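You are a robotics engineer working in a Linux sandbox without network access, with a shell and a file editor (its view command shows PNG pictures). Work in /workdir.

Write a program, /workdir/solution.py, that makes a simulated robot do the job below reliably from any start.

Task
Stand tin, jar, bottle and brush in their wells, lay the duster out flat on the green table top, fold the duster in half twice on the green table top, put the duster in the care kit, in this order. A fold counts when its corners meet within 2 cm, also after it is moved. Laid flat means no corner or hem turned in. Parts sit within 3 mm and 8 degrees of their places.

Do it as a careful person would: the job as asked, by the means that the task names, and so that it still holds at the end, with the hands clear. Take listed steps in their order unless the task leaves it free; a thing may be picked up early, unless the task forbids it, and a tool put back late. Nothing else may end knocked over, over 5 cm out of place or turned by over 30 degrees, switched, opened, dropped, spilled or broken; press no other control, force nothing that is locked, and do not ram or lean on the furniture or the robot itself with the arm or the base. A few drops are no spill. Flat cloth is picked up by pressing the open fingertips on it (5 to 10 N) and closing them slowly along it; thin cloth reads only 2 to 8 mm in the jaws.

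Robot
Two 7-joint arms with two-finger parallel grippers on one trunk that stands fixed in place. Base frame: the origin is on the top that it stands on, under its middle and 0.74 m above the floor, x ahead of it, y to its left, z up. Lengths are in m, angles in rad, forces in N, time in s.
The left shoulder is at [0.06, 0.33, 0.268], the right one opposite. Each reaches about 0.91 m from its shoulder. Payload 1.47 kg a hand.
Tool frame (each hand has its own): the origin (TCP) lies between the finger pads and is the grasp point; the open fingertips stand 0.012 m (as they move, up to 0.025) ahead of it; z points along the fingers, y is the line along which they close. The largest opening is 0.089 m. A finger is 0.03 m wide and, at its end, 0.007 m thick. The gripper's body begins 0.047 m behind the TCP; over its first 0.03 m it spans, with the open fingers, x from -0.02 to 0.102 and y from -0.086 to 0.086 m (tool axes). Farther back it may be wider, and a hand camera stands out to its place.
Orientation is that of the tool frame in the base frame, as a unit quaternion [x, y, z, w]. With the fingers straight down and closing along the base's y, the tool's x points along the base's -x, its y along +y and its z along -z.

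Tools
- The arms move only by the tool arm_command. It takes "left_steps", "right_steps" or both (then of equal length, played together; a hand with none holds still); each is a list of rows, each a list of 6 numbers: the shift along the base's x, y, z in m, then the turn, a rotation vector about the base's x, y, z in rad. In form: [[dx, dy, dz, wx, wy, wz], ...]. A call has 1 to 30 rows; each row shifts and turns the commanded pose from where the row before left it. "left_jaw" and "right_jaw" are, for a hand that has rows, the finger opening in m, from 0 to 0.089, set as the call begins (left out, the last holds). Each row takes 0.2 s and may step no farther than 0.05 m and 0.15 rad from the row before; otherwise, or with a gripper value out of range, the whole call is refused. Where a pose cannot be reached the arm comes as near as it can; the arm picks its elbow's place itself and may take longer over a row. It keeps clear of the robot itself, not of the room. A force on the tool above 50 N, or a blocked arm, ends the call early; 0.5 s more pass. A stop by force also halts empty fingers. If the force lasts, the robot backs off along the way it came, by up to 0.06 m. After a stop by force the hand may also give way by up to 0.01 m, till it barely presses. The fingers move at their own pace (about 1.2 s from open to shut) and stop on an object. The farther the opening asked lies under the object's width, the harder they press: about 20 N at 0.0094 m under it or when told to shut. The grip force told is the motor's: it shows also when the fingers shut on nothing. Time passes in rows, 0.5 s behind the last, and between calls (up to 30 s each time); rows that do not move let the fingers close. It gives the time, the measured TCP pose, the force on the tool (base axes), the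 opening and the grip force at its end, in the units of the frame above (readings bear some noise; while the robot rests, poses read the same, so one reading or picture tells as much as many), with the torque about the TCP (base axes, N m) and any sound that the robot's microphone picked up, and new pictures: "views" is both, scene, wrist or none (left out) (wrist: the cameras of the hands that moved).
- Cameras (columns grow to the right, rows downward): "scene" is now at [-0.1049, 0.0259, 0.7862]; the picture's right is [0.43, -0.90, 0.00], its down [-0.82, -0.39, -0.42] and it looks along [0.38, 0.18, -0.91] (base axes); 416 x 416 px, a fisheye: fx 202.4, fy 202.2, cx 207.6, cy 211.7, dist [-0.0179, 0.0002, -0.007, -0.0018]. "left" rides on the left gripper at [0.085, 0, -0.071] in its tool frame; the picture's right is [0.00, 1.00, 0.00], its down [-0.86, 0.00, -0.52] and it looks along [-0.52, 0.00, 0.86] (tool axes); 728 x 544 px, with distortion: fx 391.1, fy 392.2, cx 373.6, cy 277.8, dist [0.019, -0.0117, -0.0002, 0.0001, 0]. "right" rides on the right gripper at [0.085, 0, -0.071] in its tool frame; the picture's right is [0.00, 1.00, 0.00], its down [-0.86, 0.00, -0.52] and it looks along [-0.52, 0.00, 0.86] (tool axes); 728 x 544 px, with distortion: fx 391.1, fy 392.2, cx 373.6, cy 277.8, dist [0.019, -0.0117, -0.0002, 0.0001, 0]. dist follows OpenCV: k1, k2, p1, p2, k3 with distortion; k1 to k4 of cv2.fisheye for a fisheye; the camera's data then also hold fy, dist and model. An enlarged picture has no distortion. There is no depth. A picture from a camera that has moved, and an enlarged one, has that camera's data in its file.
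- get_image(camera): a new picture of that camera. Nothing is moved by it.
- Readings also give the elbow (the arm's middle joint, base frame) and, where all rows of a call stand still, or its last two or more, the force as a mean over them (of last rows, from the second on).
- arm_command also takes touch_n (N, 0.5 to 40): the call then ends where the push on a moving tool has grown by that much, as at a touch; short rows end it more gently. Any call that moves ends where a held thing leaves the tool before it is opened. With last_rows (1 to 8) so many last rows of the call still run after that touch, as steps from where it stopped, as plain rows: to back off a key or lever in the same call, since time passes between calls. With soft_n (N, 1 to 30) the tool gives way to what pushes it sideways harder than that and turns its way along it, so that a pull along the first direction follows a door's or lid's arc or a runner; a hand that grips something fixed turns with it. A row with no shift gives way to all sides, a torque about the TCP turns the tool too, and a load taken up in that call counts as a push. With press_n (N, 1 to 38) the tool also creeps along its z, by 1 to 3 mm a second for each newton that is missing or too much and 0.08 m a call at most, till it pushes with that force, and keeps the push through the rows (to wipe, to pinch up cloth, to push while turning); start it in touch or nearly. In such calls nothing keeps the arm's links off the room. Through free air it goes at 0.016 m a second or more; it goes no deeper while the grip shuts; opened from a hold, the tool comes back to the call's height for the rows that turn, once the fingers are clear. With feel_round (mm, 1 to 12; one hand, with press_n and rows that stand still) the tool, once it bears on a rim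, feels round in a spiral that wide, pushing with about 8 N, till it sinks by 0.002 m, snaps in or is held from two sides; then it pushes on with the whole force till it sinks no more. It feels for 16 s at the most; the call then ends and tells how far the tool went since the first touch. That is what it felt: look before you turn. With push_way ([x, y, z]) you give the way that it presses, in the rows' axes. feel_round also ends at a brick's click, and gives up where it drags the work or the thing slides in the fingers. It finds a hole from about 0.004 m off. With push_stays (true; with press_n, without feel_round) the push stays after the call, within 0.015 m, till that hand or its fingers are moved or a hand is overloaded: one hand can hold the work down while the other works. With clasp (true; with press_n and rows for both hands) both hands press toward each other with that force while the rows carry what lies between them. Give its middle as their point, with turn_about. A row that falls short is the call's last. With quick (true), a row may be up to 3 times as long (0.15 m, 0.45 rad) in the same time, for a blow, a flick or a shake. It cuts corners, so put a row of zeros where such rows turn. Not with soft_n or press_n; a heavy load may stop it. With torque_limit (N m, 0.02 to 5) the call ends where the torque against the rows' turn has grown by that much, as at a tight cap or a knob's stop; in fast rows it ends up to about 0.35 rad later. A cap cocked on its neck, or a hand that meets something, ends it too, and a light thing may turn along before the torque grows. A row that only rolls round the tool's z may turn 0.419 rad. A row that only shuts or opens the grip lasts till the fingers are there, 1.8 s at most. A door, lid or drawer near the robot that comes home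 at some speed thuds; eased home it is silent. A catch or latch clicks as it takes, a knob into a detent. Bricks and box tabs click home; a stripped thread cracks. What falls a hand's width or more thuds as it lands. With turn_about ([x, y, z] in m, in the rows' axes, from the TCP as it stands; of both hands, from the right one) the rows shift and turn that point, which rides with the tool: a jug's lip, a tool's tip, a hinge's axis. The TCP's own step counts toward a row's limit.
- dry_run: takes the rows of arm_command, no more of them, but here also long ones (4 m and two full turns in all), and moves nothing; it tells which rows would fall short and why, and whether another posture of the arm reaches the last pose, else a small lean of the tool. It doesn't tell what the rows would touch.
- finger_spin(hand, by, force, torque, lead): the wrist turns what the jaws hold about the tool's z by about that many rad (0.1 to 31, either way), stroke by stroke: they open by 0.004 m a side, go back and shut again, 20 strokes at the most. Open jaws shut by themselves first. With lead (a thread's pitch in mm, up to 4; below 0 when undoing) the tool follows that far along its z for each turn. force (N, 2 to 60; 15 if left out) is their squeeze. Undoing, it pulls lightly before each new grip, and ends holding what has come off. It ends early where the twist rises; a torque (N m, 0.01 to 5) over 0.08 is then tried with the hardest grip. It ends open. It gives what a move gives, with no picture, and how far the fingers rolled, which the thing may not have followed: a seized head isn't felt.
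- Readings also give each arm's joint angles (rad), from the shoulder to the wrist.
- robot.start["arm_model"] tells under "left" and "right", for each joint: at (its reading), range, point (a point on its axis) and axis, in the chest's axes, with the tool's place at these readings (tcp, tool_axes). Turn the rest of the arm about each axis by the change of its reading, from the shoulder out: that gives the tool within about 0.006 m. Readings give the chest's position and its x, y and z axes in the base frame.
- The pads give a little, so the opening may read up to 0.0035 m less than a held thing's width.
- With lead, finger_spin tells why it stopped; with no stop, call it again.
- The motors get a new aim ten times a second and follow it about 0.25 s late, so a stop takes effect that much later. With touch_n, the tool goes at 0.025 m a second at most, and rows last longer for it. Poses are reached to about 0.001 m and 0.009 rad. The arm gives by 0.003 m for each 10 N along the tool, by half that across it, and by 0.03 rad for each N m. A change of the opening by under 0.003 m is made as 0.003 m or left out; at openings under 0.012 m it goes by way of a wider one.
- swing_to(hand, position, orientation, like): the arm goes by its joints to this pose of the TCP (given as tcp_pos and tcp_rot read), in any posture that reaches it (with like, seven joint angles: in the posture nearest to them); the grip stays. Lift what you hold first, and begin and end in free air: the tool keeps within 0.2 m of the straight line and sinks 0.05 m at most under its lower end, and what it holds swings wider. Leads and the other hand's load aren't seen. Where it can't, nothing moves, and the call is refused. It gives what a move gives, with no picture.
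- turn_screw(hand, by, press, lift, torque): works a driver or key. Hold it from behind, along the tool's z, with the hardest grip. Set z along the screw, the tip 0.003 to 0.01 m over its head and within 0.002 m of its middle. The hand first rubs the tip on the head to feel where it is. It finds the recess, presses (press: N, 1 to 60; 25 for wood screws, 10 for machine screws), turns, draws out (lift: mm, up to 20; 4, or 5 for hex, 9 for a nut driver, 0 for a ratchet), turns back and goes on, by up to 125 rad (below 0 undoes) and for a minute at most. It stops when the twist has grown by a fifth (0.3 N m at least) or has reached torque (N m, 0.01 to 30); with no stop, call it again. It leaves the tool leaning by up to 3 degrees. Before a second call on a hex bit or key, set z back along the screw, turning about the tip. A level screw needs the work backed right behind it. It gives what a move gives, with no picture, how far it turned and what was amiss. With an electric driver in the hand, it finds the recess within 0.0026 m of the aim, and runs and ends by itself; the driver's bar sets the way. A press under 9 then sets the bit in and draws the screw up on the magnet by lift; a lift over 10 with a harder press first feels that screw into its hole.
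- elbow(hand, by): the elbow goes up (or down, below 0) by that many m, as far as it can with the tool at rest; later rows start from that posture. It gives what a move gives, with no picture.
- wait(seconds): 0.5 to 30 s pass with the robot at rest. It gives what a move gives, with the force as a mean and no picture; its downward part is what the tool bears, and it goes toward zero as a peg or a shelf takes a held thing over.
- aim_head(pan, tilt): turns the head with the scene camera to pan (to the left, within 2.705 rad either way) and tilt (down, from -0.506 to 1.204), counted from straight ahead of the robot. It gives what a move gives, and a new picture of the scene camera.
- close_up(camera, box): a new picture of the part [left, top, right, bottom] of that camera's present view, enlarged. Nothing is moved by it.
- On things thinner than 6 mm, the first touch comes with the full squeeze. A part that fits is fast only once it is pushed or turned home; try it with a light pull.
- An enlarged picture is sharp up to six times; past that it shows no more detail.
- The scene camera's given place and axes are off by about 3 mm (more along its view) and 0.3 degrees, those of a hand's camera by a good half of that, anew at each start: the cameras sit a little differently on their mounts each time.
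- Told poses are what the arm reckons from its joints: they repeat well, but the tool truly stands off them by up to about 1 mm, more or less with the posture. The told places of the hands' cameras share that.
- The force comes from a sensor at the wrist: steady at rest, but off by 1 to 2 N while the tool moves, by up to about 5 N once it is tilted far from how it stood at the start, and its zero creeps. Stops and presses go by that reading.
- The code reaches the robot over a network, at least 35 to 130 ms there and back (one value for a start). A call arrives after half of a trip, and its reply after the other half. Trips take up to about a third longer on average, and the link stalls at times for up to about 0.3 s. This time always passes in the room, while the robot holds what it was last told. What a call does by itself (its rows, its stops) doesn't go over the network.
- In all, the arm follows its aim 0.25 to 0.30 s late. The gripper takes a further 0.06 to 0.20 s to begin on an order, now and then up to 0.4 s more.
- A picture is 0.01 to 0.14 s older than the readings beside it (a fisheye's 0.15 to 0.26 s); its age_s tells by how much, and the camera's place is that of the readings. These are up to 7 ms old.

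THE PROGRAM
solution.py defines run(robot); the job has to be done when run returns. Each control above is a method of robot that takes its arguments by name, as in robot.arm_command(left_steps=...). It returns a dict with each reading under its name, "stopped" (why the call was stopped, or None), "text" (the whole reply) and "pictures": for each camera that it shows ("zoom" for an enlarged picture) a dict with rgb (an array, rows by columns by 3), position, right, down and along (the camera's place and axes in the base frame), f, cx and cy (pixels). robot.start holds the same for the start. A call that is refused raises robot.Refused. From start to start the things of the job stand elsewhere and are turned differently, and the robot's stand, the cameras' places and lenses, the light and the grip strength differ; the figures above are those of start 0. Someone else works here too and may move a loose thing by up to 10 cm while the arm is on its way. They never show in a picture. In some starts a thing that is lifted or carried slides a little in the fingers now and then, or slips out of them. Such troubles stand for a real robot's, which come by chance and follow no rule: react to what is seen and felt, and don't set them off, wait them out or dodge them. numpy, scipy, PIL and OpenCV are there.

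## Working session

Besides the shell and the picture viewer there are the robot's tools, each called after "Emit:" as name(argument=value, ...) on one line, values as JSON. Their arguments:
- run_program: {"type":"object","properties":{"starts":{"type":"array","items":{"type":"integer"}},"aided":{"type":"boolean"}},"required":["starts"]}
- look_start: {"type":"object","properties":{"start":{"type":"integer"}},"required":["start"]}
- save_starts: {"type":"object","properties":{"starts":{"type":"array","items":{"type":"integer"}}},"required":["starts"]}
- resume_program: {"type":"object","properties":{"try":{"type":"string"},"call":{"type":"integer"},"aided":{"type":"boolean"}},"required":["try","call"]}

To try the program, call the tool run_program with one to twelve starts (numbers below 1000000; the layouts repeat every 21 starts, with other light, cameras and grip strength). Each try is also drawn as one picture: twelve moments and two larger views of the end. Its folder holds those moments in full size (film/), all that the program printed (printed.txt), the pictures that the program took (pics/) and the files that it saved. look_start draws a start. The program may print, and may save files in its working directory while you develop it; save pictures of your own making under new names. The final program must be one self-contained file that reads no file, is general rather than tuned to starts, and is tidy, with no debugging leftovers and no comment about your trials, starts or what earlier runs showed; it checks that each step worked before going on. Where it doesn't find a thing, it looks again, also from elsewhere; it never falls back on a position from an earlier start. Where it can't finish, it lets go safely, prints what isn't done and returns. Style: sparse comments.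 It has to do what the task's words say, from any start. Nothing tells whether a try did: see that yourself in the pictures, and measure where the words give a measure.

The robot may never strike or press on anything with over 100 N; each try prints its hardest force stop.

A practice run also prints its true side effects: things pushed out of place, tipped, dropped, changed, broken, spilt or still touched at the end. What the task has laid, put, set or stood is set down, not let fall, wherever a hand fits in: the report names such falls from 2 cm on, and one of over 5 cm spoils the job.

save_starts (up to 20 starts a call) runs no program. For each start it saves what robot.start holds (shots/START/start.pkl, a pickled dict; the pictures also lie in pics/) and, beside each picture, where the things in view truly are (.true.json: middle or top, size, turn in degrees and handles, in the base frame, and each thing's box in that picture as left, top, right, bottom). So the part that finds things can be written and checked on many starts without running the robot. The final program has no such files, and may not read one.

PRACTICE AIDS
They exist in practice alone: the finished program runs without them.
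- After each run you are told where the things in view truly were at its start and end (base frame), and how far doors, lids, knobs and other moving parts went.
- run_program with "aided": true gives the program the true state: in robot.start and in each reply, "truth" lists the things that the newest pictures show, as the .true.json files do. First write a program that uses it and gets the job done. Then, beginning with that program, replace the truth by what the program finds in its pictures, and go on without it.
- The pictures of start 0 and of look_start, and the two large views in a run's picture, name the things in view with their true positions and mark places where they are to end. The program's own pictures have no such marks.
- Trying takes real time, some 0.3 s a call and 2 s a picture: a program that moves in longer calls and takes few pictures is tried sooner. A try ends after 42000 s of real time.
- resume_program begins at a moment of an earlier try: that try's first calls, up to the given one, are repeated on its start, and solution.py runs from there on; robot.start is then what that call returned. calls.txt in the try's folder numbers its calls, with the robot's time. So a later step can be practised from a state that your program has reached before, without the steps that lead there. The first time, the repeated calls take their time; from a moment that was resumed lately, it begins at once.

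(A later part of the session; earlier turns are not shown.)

View /workdir/viz/m.png

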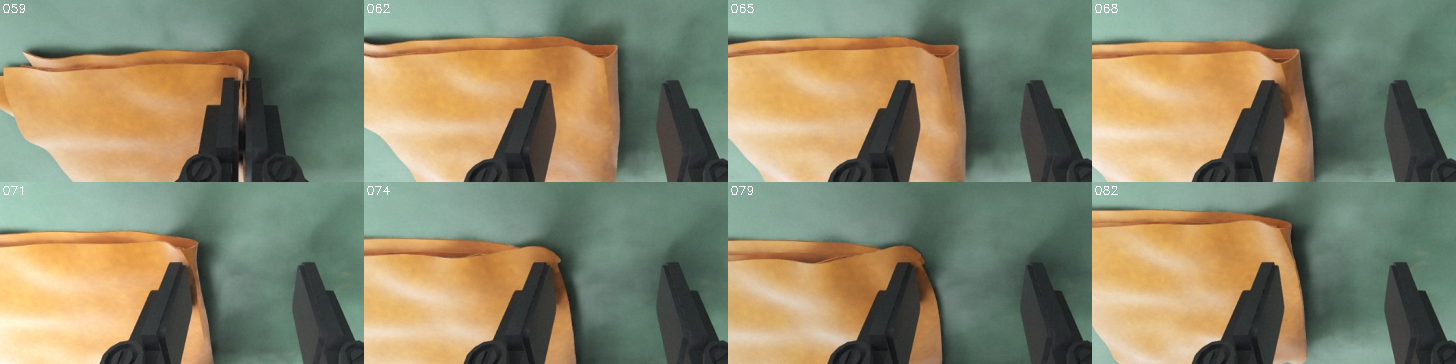

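```bash
cd /workdir && cat src/10_head.py | sed -n 14,109p; cat src/20_arm.py; sed -n 135,270p src/30_rig.py
```

```text
HANDS = ("left", "right")
UP = np.array([0.0, 0.0, 1.0])
STILL = [0.0] * 6


class Retry(Exception):
    """A step went wrong in a way that a new look may mend."""


class GiveUp(Exception):
    """The job cannot be finished."""


def other(hand):
    return "right" if hand == "left" else "left"


def wrap(angle):
    return (angle + np.pi) % (2 * np.pi) - np.pi


def norm(v):
    return float(np.linalg.norm(v))


def unit(v):
    return np.asarray(v, float) / (np.linalg.norm(v, axis=-1, keepdims=True) + 1e-12)


def heading(angle):
    return np.array([np.cos(angle), np.sin(angle)])


def angle_of(v):
    return float(np.arctan2(v[1], v[0]))


def perp(v):
    v = np.asarray(v)
    return np.stack([-v[..., 1], v[..., 0]], -1)


def cross2(a, b):
    return a[..., 0] * b[..., 1] - a[..., 1] * b[..., 0]


def at(xy, z):
    xy = np.asarray(xy, float)[..., :2]
    return np.concatenate([xy, np.broadcast_to(z, xy.shape[:-1])[..., None]], -1)


def turned(rotvec):
    return cv2.Rodrigues(np.asarray(rotvec, float))[0]


def rotvec_of(R):
    return Rotation.from_matrix(R).as_rotvec()


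def placed(points, pose):
    """Points of a thing's own frame, for the thing at pose (x, y, yaw)."""
    points = np.array(points, float)
    points[..., :2] = points[..., :1] * heading(pose[2]) + points[..., 1:2] * perp(heading(pose[2])) + pose[:2]
    return points


def local(points, pose):
    d = np.asarray(points, float)[..., :2] - pose[:2]
    return np.stack([d @ heading(pose[2]), d @ perp(heading(pose[2]))], -1)


def down(yaw, pitch=0.0):
    """Fingers down, the camera's side toward yaw; pitch tips the fingers toward that side."""
    return turned(yaw * UP) @ turned([0, -pitch, 0]) @ np.diag([1.0, -1.0, -1.0])


def upright(xy, yaw=0.0, z=0.0):
    return at(xy, z), turned(yaw * UP)


def lean(R):
    return float(np.arccos(np.clip(abs(R[2, 2]), 0, 1)))


def compose(a, b):
    return a[0] + a[1] @ b[0], a[1] @ b[1]


def inverse(a):
    return -a[1].T @ a[0], a[1].T


def tip_length(opening):
    return np.sqrt(0.055 ** 2 - (opening / 2 - 0.009) ** 2) - 0.03


# ---------------------------------------------------------------- arms and clearance

def beads(*bars):
    """Spheres (x, y, z, radius) along bars given as (start, end, radius, count)."""
    return np.vstack([np.c_[np.linspace(a, b, n), np.full(n, r)] for a, b, r, n in bars])


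def hand_spheres(p, R, opening):
    w, tip = opening / 2, tip_length(opening)
    bars = [((0.045, 0, -0.095), (0.075, 0, -0.078), 0.01, 3), ((0.086, 0, -0.066), (0.086, 0, -0.066), 0.021, 1),
            ((0, -0.02, -0.105), (0, 0.02, -0.105), 0.04, 2)]
    for s in (-1, 1):
        bars += [((-0.011, s * (w + 0.003), tip - 0.004), (0.011, s * (w + 0.003), tip - 0.004), 0.004, 4),
                 ((-0.008, s * (w + 0.006), tip - 0.02), (0.008, s * (w + 0.006), tip - 0.02), 0.008, 2),
                 ((0, s * (w + 0.012), tip - 0.04), (0, s * (w + 0.024), tip - 0.064), 0.015, 3),
                 ((0, s * (w / 2 + 0.044), -0.068), (0, s * 0.045, -0.09), 0.018, 2)]
    s = beads(*bars)
    s[:, :3] = s[:, :3] @ R.T + p
    return s


TRUNK = beads(((0, 0, 0.03), (0, 0, 0.09), 0.05, 3), ((0.04, 0, 0.12), (0.04, 0, 0.12), 0.035, 1),
              ((-0.005, 0, 0.13), (-0.11, 0, 0.76), 0.028, 18))
ARM_BEADS = 27
LENS = np.array([0.085, 0.0, -0.071])


def gap(a, b):
    return float((cdist(a[:, :3], b[:, :3]) - a[:, 3:] - b[:, 3]).min()) if len(a) and len(b) else 1.0


class Arm:
    def __init__(self, model, chest):
        self.q0, self.limits = np.array(model["at"]), np.array(model["range"])
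        self.points, self.axes = np.array(model["point"]) + chest, unit(model["axis"])
        self.tcp = np.array(model["tcp"]) + chest
        self.tool = Rotation.from_matrix(np.array(model["tool_axes"]).T).as_matrix()
        self.shoulder = self.points[1]
        self.side = np.sign(self.shoulder[1])

    def fk(self, q):
        R, t, P, A = np.eye(3), np.zeros(3), np.empty((7, 3)), np.empty((7, 3))
        for i in range(7):
            P[i], A[i] = R @ self.points[i] + t, R @ self.axes[i]
            R = R @ turned(self.axes[i] * (q[i] - self.q0[i]))
            t = P[i] - R @ self.points[i]
        return R @ self.tcp + t, R @ self.tool, P, A

    def bearing(self, p):
        return angle_of(np.asarray(p)[:2] - self.shoulder[:2])

    def reach(self, p):
        return norm(np.asarray(p)[:2] - self.shoulder[:2])

    def converge(self, q, p, R, swivel=None, rounds=6):
        """Least joint motion from q to the pose; with swivel, the elbow leans that far toward the trunk."""
        for _ in range(rounds):
            p0, R0, P, A = self.fk(q)
            J = np.vstack([np.cross(A, p0 - P).T, 0.3 * A.T])
            e = np.r_[p - p0, 0.3 * cv2.Rodrigues(R @ R0.T)[0].ravel()]
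            if swivel is not None:
                ahead = unit(P[5] - P[1])
                normal = turned(self.side * swivel * ahead) @ unit(np.cross(UP, ahead))
                J = np.vstack([J, 0.3 * (np.cross(A, P[3] - P) @ normal) * (np.arange(7) < 3)])
                e = np.r_[e, -0.2 * normal @ (P[3] - P[1])]
            if norm(e) < 3e-4:
                return q
            dq = J.T @ np.linalg.solve(J @ J.T + 1e-5 * np.eye(len(e)), e)
            q = q + dq * min(1.0, 0.4 / np.abs(dq).max())
        return None

    def posture(self, p, R, swivel):
        """Elbow-up joint angles for a pose, or None."""
        wrist = p - 0.247 * R[:, 2]
        far = np.clip(self.reach(wrist) / 0.65, 0, 1)
        q = np.array([-self.side * self.bearing(wrist), 1.6 * far ** 2 - 0.7, 0.0, 2.9 - 1.7 * far, 0.0, 1.0, 0.0])
        q[6] = rotvec_of(self.fk(q)[1].T @ R)[2] * np.sign(self.axes[6] @ self.tool[:, 2])
        q = self.converge(q, p, R, swivel, 30)
        if q is None:
            return None
        q = np.r_[wrap(q[:3]), q[3], wrap(q[4]), q[5], wrap(q[6])]
        flipped = np.r_[wrap(q[0] + np.pi), -q[1], wrap(q[2] + np.pi), q[3:]]
        return min((q, flipped), key=lambda v: abs(v[0]) + abs(v[2]))

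    def swivel(self, q):
        P = self.fk(q)[2]
        ahead = unit(P[5] - P[1])
        aside = unit(np.cross(UP, ahead))
        return self.side * np.arctan2((P[1] - P[3]) @ aside, (P[3] - P[1]) @ np.cross(ahead, aside))

    def tucked(self, q):
        """The left elbow can swing out to the wall or in to the trunk: a posture nearer the middle, or None."""
        swivel = self.swivel(q) if self.side > 0 else 0.0
        if abs(q[1]) < 0.4 and swivel > (0.15 if q[3] < 2.85 else 0.35):
            return self.converge(q, *self.fk(q)[:2], swivel + 0.2 + 0.7 * (0.4 - abs(q[1])), 20)
        if swivel > 0.7 and gap(self.spheres(q, 0.0)[0][5:], TRUNK) < 0.052:
            return self.converge(q, *self.fk(q)[:2], swivel - 0.18, 20)

    def advance(self, q, p, R):
        tucked = self.tucked(q)
        return self.converge(q if tucked is None else tucked, p, R)

    def slack(self, q):
        return float(min((q - self.limits[:, 0]).min(), (self.limits[:, 1] - q).min(), q[3] - 0.5, 3.13 - q[3]))

    def spheres(self, q, opening):
        """Spheres of the upper arm, of the forearm and of the hand."""
        p, R, P, A = self.fk(q)
        S, E, W = P[1], P[3], P[5]
        up, fore = unit(P[2] - S), A[4] * np.sign(A[4] @ (W - E))
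        s, e, bend = -0.095 * self.side * A[1], 0.095 * self.side * A[3], W - 0.26 * fore
        upper = beads((at(S, 0.04), S, 0.048, 6), (S + s, S + s + 0.11 * up, 0.046, 3),
                      (S + 0.13 * up, E, 0.048, 4), (E + e / 2, E + e, 0.046, 2))
        lower = beads((bend + e, bend, 0.045, 3), (W - 0.2 * fore, W, 0.044, 5),
                      (P[6] - 0.09 * R[:, 2], P[6] + 0.02 * R[:, 2], 0.041, 4))
        return upper, lower, hand_spheres(p, R, opening)


def line(start, *stops, step=0.04, turn=0.13, long_way=False, least=1):
    """Poses along straight legs, without the start; long_way turns the other way about the vertical."""
    poses, (p0, R0) = [], start
    for p, R in stops:
        yaw = wrap(angle_of(R[:, 1]) - angle_of(R0[:, 1]))
        if long_way and abs(yaw) > 0.5:
            yaw -= 2 * np.pi * np.sign(yaw)
        rest = rotvec_of(turned(-yaw * UP) @ R @ R0.T)
        n = int(max(least, np.ceil(norm(p - p0) / step), np.ceil((np.hypot(yaw, norm(rest)) + abs(rest[2])) / turn)))
        poses += [(p0 + (p - p0) * t, turned(yaw * t * UP) @ turned(rest * t) @ R0) for t in np.arange(1, n + 1) / n]
        p0, R0 = p, R
    return poses


def together(start, *stops, **pace):
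    """Paths of equal length for the hands of these {hand: pose} stops."""
    paths = {hand: [] for hand in start}
    for a, b in zip((start,) + stops, stops):
        count = max(len(line(a[hand], b[hand], **pace)) for hand in start)
        for hand in start:
            paths[hand] += line(a[hand], b[hand], least=count, **pace)
    return paths


                if count == 1:
                    raise Retry("the left arm could meet the wall")
                return count - 1
            if arm.tucked(q) is not None:
                return count
        return len(path)

    def leftmost(self, q):
        spheres = self.body("left", q)[5:ARM_BEADS]
        return (spheres[:, 1] + spheres[:, 3]).max()

    def glide(self, paths, jaws=None, **options):
        """Follow poses with one hand or both; the paths are of equal length."""
        stops = [dict(zip(paths, poses)) for poses in zip(*paths.values())]
        paths = together({hand: self.aims[hand] for hand in paths}, *stops, step=0.049, turn=0.148)
        while True:
            count = self.rows_ahead(paths["left"][:30]) if "left" in paths else 30
            arguments = {hand + "_jaw": float(w) for hand, w in (jaws or {}).items()}
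            for hand, path in paths.items():
                chain = [self.aims[hand]] + path[:count]
                rows = np.array([np.r_[b[0] - a[0], rotvec_of(b[1] @ a[1].T)] for a, b in zip(chain, chain[1:])])
                rows[0] /= max(1.0, norm(rows[0, :3]) / 0.0495, norm(rows[0, 3:]) / 0.149)
                arguments[hand + "_steps"], self.aims[hand] = rows.tolist(), chain[-1]
            reply = self.call("arm_command", **arguments, **options)
            paths, jaws = {hand: path[count:] for hand, path in paths.items()}, None
            if reply["stopped"] or not all(paths.values()):
                return reply

    def move(self, hand, p, R=None, step=0.04, jaw=None, **options):
        start = self.aims[hand]
        path = line(start, (np.asarray(p, float), start[1] if R is None else R), step=step)
        return self.glide({hand: path}, None if jaw is None else {hand: jaw}, **options)

    def shift(self, hand, by, **options):
        return self.move(hand, self.aims[hand][0] + by, **options)

    def set_jaws(self, jaws, rows=1, **options):
        arguments = {hand + "_steps": [STILL] * rows for hand in jaws}
        return self.call("arm_command", **arguments, **{hand + "_jaw": float(w) for hand, w in jaws.items()}, **options)

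    def arrived(self, hand, p, R, within=0.006):
        now = self.pose(hand)
        return norm(now[0] - p) < within and norm(rotvec_of(now[1] @ R.T)) < 0.06

    def travel(self, hand, p, R, jaw=None, suits=lambda q: True):
        """Take an empty hand to a pose, in a posture that suits what is to follow. False if there is no way."""
        def go(*goal):
            return self.go_straight(hand, *goal) or self.go_by_joints(hand, *goal)

        def squeeze(*goal):
            self.leeway = 0.01
            try:
                return go(*goal)
            finally:
                self.leeway = 0.0

        arm, goal = self.arms[hand], (np.asarray(p, float), R, jaw, suits)
        if go(*goal):
            return True
        if not any(suits(q) for q in self.postures(hand, *goal[:2], jaw or self.opening(hand))):
            return False
        hubs = [(at(arm.shoulder[:2] + 0.36 * heading(way), 0.25), down(way)) for way in (arm.bearing(p), -0.2 * arm.side)]
        return (self.get_clear(hand) and go(*goal) or any(go(*hub) and go(*goal) for hub in hubs)
                or squeeze(*goal) or any(squeeze(*hub) and squeeze(*goal) for hub in hubs))

    def get_clear(self, hand):
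        """Ease a cramped arm away from what it is near, by small moves. False if none was needed or found."""
        def room(q):
            return -1.0 if q is None else self.room(hand, q, self.opening(hand)) + 0.002 * min(arm.slack(q), 0.4)

        arm, moved = self.arms[hand], False
        for _ in range(6):
            (p, R), q = self.aims[hand], self.joints(hand)
            steps = [(p + 0.02 * unit(way), R) for way in itertools.product((-1, 0, 1), (-1, 0, 1), (0, 1)) if any(way)]
            step = max(steps + [(p, turned(yaw * UP) @ R) for yaw in (-0.25, 0.25)],
                       key=lambda pose: room(arm.converge(q, *pose)) + 0.05 * pose[0][2])
            raised = arm.converge(q, p, R, arm.swivel(q) - np.clip(arm.swivel(q), -0.2, 0.2), 20) if abs(arm.swivel(q)) > 0.35 else q
            gains = [room(v) - room(q) for v in (arm.converge(q, *step), raised)]
            if room(q) > 0.02 or max(gains) < 0.001:
                break
            moved = True
            if gains[0] > gains[1]:
                self.move(hand, *step)
            else:
                self.set_elbow(hand, raised)
        return moved

    def go_straight(self, hand, p, R, jaw=None, suits=lambda q: True):
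        start, opening = self.pose(hand), max(self.opening(hand), jaw or 0.0)
        near = norm(start[0][:2] - p[:2]) < 0.03 and norm(rotvec_of(R @ start[1].T)) < 0.4
        for level, long_way in itertools.product((0.0,) * near + (0.14, 0.22), (False, True)):
            top = max(level, min(start[0][2], p[2]))
            stops = [(at(start[0], top), start[1])] * bool(start[0][2] < top - 0.005)
            stops += [(at(p, top), R)] * bool(p[2] < top - 0.005)
            path = line(start, *stops, (p, R), long_way=long_way)
            postures = self.trace(hand, self.joints(hand), path, opening)
            if postures and self.room(hand, postures[-1], jaw or opening) >= 0 and suits(postures[-1]):
                self.glide({hand: path}, None if jaw is None else {hand: jaw})
                return self.arrived(hand, p, R) and suits(self.joints(hand))
        return False

    def go_by_joints(self, hand, p, R, jaw=None, suits=lambda q: True):
        opening = jaw or self.opening(hand)
        for level in (0.17, 0.24, 0.32):
            top = (at(p, max(p[2], level)), R)
            descent = line(top, (p, R))
            for q in self.postures(hand, *top, opening):
                postures = self.trace(hand, q, descent, opening)
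                if postures and suits(postures[-1]) and self.swing(hand, q, *top, level):
                    if self.trace(hand, self.joints(hand), descent, opening):
                        self.move(hand, p, R, jaw=jaw)
                        return self.arrived(hand, p, R) and suits(self.joints(hand))
        return False

    def swing(self, hand, goal, p, R, level):
        start, opening, partner = self.pose(hand), self.opening(hand), self.body(other(hand))
        rise = line(start, (at(start[0], max(start[0][2], level)), start[1]))
        postures = self.trace(hand, self.joints(hand), rise, opening)
        if not postures:
            return False
        q, arm = postures[-1], self.arms[hand]
        floor = min(0.0, self.room(hand, q, opening) - 0.002)
        for t in np.linspace(0, 1, 14):
            between = q + t * (goal - q)
            if self.room(hand, between, opening, partner) < floor or arm.fk(between)[0][2] < 0.13:
                return False
        if start[0][2] < level - 0.005:
            self.glide({hand: rise})
        try:
            self.call("swing_to", hand=hand, position=p.tolist(), like=goal.tolist(),
                      orientation=Rotation.from_matrix(R).as_quat().tolist())
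        except self.robot.Refused:
            return False
        return self.arrived(hand, p, R)
```

```bash
cd /workdir && cat dev/smoke.py | cut -c1-250 | head -60; grep -n -A32 'def find_table' src/50_lookout.py; grep -n -A22 'def extend_table' src/50_lookout.py
```

```text
import sys; sys.path.insert(0,'/workdir/dev')
import harness,pickle,glob,time,os,collections,numpy as np
src=open('/workdir/dev/fake.py').read().replace('from fit1 import *','')
harness.load(globals()); exec(src)
def outline_of(e):
    if 'mask' in e:
        o,shape=e['grid']; G=np.stack(np.meshgrid(*[np.arange(n)*CELL for n in shape],indexing='ij'),-1)+o
        return Outline(G,np.unpackbits(e['mask'])[:shape[0]*shape[1]].reshape(shape).astype(bool))
    G=plan_grid(e['rim'].mean(0),0.3,CELL); m=np.zeros(G.shape[:2],np.uint8)
    cv2.fillPoly(m,[((e['rim']-G[0,0])/CELL).round().astype(np.int32)[:,::-1]],1); return Outline(G,m>0)
def square(c,yaw,half=SIDE/2+0.002):
    G=plan_grid(c,0.25,CELL); return Outline(G,box(half)(local(G,np.r_[c,yaw])))
class Kin2(Kin):
    def out(s):
        r=super().out()
        for h in HANDS: r.update({h+'_opening':max(s.o[h],0.0015),h+'_finger_force':20,h+'_contact_force':[0,0,0]})
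        return r
def kin2(i):
    g0=rig_for(i); g=Lookout(Kin2(i)); g.table,g.kit,g.things=g0.table,g0.kit,g0.things; g.berth=0.008; g.look=lambda cam:None; return g
def logs(pat): return [(int(d.split('start')[-1])%21,e) for d in sorted(glob.glob('/workdir/runs/'+pat)) if glob.glob(d+'/log.pkl') for e in pickle.load(open(d+'/log.pkl','rb'))]
def terms(g,hand,q,opening,partner):
    arm=g.arms[hand]; upper,lower,tool=arm.spheres(q,opening); moving=np.vstack([upper[5:],lower,tool]); things=list(g.things.values())
    T=dict(wall=g.table[3]-0.005-(moving[:,1]+moving[:,3]).max(),trunk=gap(moving,TRUNK)-0.015,utrunk=gap(upper[5:],TRUNK)-0.032,partner=gap(moving,partner)-0.01,
      tool_arm=gap(tool,partner[:ARM_BEADS])-0.035,arm_tool=gap(moving[:-len(tool)],partner[ARM_BEADS:])-0.035,self=gap(np.vstack([lower[3:],tool]),upper[:9])-0.01,
      slack=(arm.slack(q)-0.04)/10,far=g.table[1]+0.12-(tool[:,0]+tool[:,3]).max(),things=gap(tool,np.vstack(things))-0.004 if things else 1,
      ground=(tool[:,2]-tool[:,3]*0.9-g.ground(tool)).min()+0.002,low=(lower[:,2]-lower[:,3]).min()-0.05)
    k=min(T,key=T.get); return k,round(float(T[k]),3)
def why(g,stops,q=None,opening=0.01,start=None):
    q=dict(q or {h:g.joints(h) for h in HANDS}); paths=together(start or {h:g.aims[h] for h in stops[0]},*stops); worst=(1,)
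    for n,poses in enumerate(zip(*paths.values())):
        for h,pose in zip(paths,poses):
            q[h]=g.arms[h].advance(q[h],*pose)
            if q[h] is None: return ('unreachable',h,n,pose[0].round(3),worst)
        for h in paths:
            k,v=terms(g,h,q[h],opening,g.body(other(h),q[other(h)],opening)); worst=min(worst,(v,k,h,n,tuple(paths[h][n][0].round(3).tolist()),q[h].round(1).tolist() if k=='slack' else ''))
    return worst
def hem(o,n): return sorted(o.corners,key=lambda c:-c.point@np.array(n))[:2]
def why1(g,e):
    out=[]; arm=g.arms[e.hand]
    for q in g.postures(e.hand,*e.poses[0],e.jaw,NOBODY):
        sw=arm.swivel(q); res='ok'
        for k in range(1,len(e.poses)):
            for pose in line(e.poses[k-1],e.poses[k]):
                q=arm.advance(q,*pose)
                if q is None: res=f'unreach@{k}'; break
                n,v=terms(g,e.hand,q,e.jaw if k<3 else 0.01,NOBODY)
                if v<0: res=f'{n}@{k}'+(str(np.argmin(np.minimum(q-arm.limits[:,0],arm.limits[:,1]-q))) if n=='slack' else ''); break
                if e.hand=='left' and not(abs(q[1])>0.25 and q[3]<2.84): res=f'q@{k}{q[[0,1,3]].round(1)}'; break
            if res!='ok': break
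        out.append(f'{sw:.1f}:{res}')
    return ' '.join(out[:3])
def rect(c,yaw,half):
    G=plan_grid(c,0.25,CELL); return Outline(G,box(half)(local(G,np.r_[c,yaw])))
if __name__=='__main__':
    L=iter([e for i,e in logs('049_start4')][:8]+[logs('058_start4')[1][1]])
    def overlook(rig,*a):
        o=outline_of(next(L)); print('look',round(o.area/SIDE**2,2),(o.shortfalls()*1000).round()); return o
    t=time.time()
    try: flatten(kin2(4))
    except StopIteration: print('end')
32:    def find_table(self):
33-        self.extend_table(self.view(self.state, "scene"))
34-        for pan in (0.0, 0.7, -0.7):
35-            if self.table is None:
36-                self.extend_table(self.view(self.call("aim_head", pan=pan, tilt=1.15), "scene"))
37-        if self.table is None:
38-            raise GiveUp("the green table top is not in sight")
39-
40-    def table_grid(self, cell):
41-        x0, x1, y0, y1 = self.table
42-        return plan_grid([(x0 + x1) / 2, (y0 + y1) / 2], [(x1 - x0) / 2 + 0.02, (y1 - y0) / 2 + 0.02], cell)
43-
44-    def park(self, hand):
45-        return self.arrived(hand, *PARKED[hand], 0.02) or self.travel(hand, *PARKED[hand])
46-
47-    def outlook(self, hand, p, R):
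48-        parked = self.park(other(hand))
49-        if not self.travel(hand, p, R) or not parked:
50-            self.park(other(hand))
51-            self.travel(hand, p, R)
52-        return self.look(hand)
53-
54-    def fit_kit(self, view):
55-        """The kit's pose as this view has it, or None; the known pose follows."""
56-        view = view.behind([s for spheres in self.things.values() for s in spheres])
57-
58-        def guesses():
59-            if self.kit is not None:
60-                yield self.kit
61-            for _, place in match(view, KIT_PATCHES, 0.19, np.arange(90) * np.pi / 45, self.table_grid(0.004)):
62-                yield place
63-
64-        best = None, None, 0.0, 0
24:    def extend_table(self, view):
25-        grid = plan_grid([0.3, 0.0], 0.8, 0.005)
26-        self.green = self.green | ndimage.binary_opening(view.sample("table", at(grid, 0.0))[0] > 0.7, iterations=3)
27-        labels = ndimage.label(ndimage.binary_dilation(self.green, iterations=10))[0] * self.green
28-        points = grid[self.green & (labels == np.bincount(labels[self.green], minlength=1).argmax())]
29-        if len(points) > 4000:
30-            self.table = np.percentile(points, [0.3, 99.7], axis=0).T.ravel()
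31-
32-    def find_table(self):
33-        self.extend_table(self.view(self.state, "scene"))
34-        for pan in (0.0, 0.7, -0.7):
35-            if self.table is None:
36-                self.extend_table(self.view(self.call("aim_head", pan=pan, tilt=1.15), "scene"))
37-        if self.table is None:
38-            raise GiveUp("the green table top is not in sight")
39-
40-    def table_grid(self, cell):
41-        x0, x1, y0, y1 = self.table
42-        return plan_grid([(x0 + x1) / 2, (y0 + y1) / 2], [(x1 - x0) / 2 + 0.02, (y1 - y0) / 2 + 0.02], cell)
43-
44-    def park(self, hand):
45-        return self.arrived(hand, *PARKED[hand], 0.02) or self.travel(hand, *PARKED[hand])
46-
```

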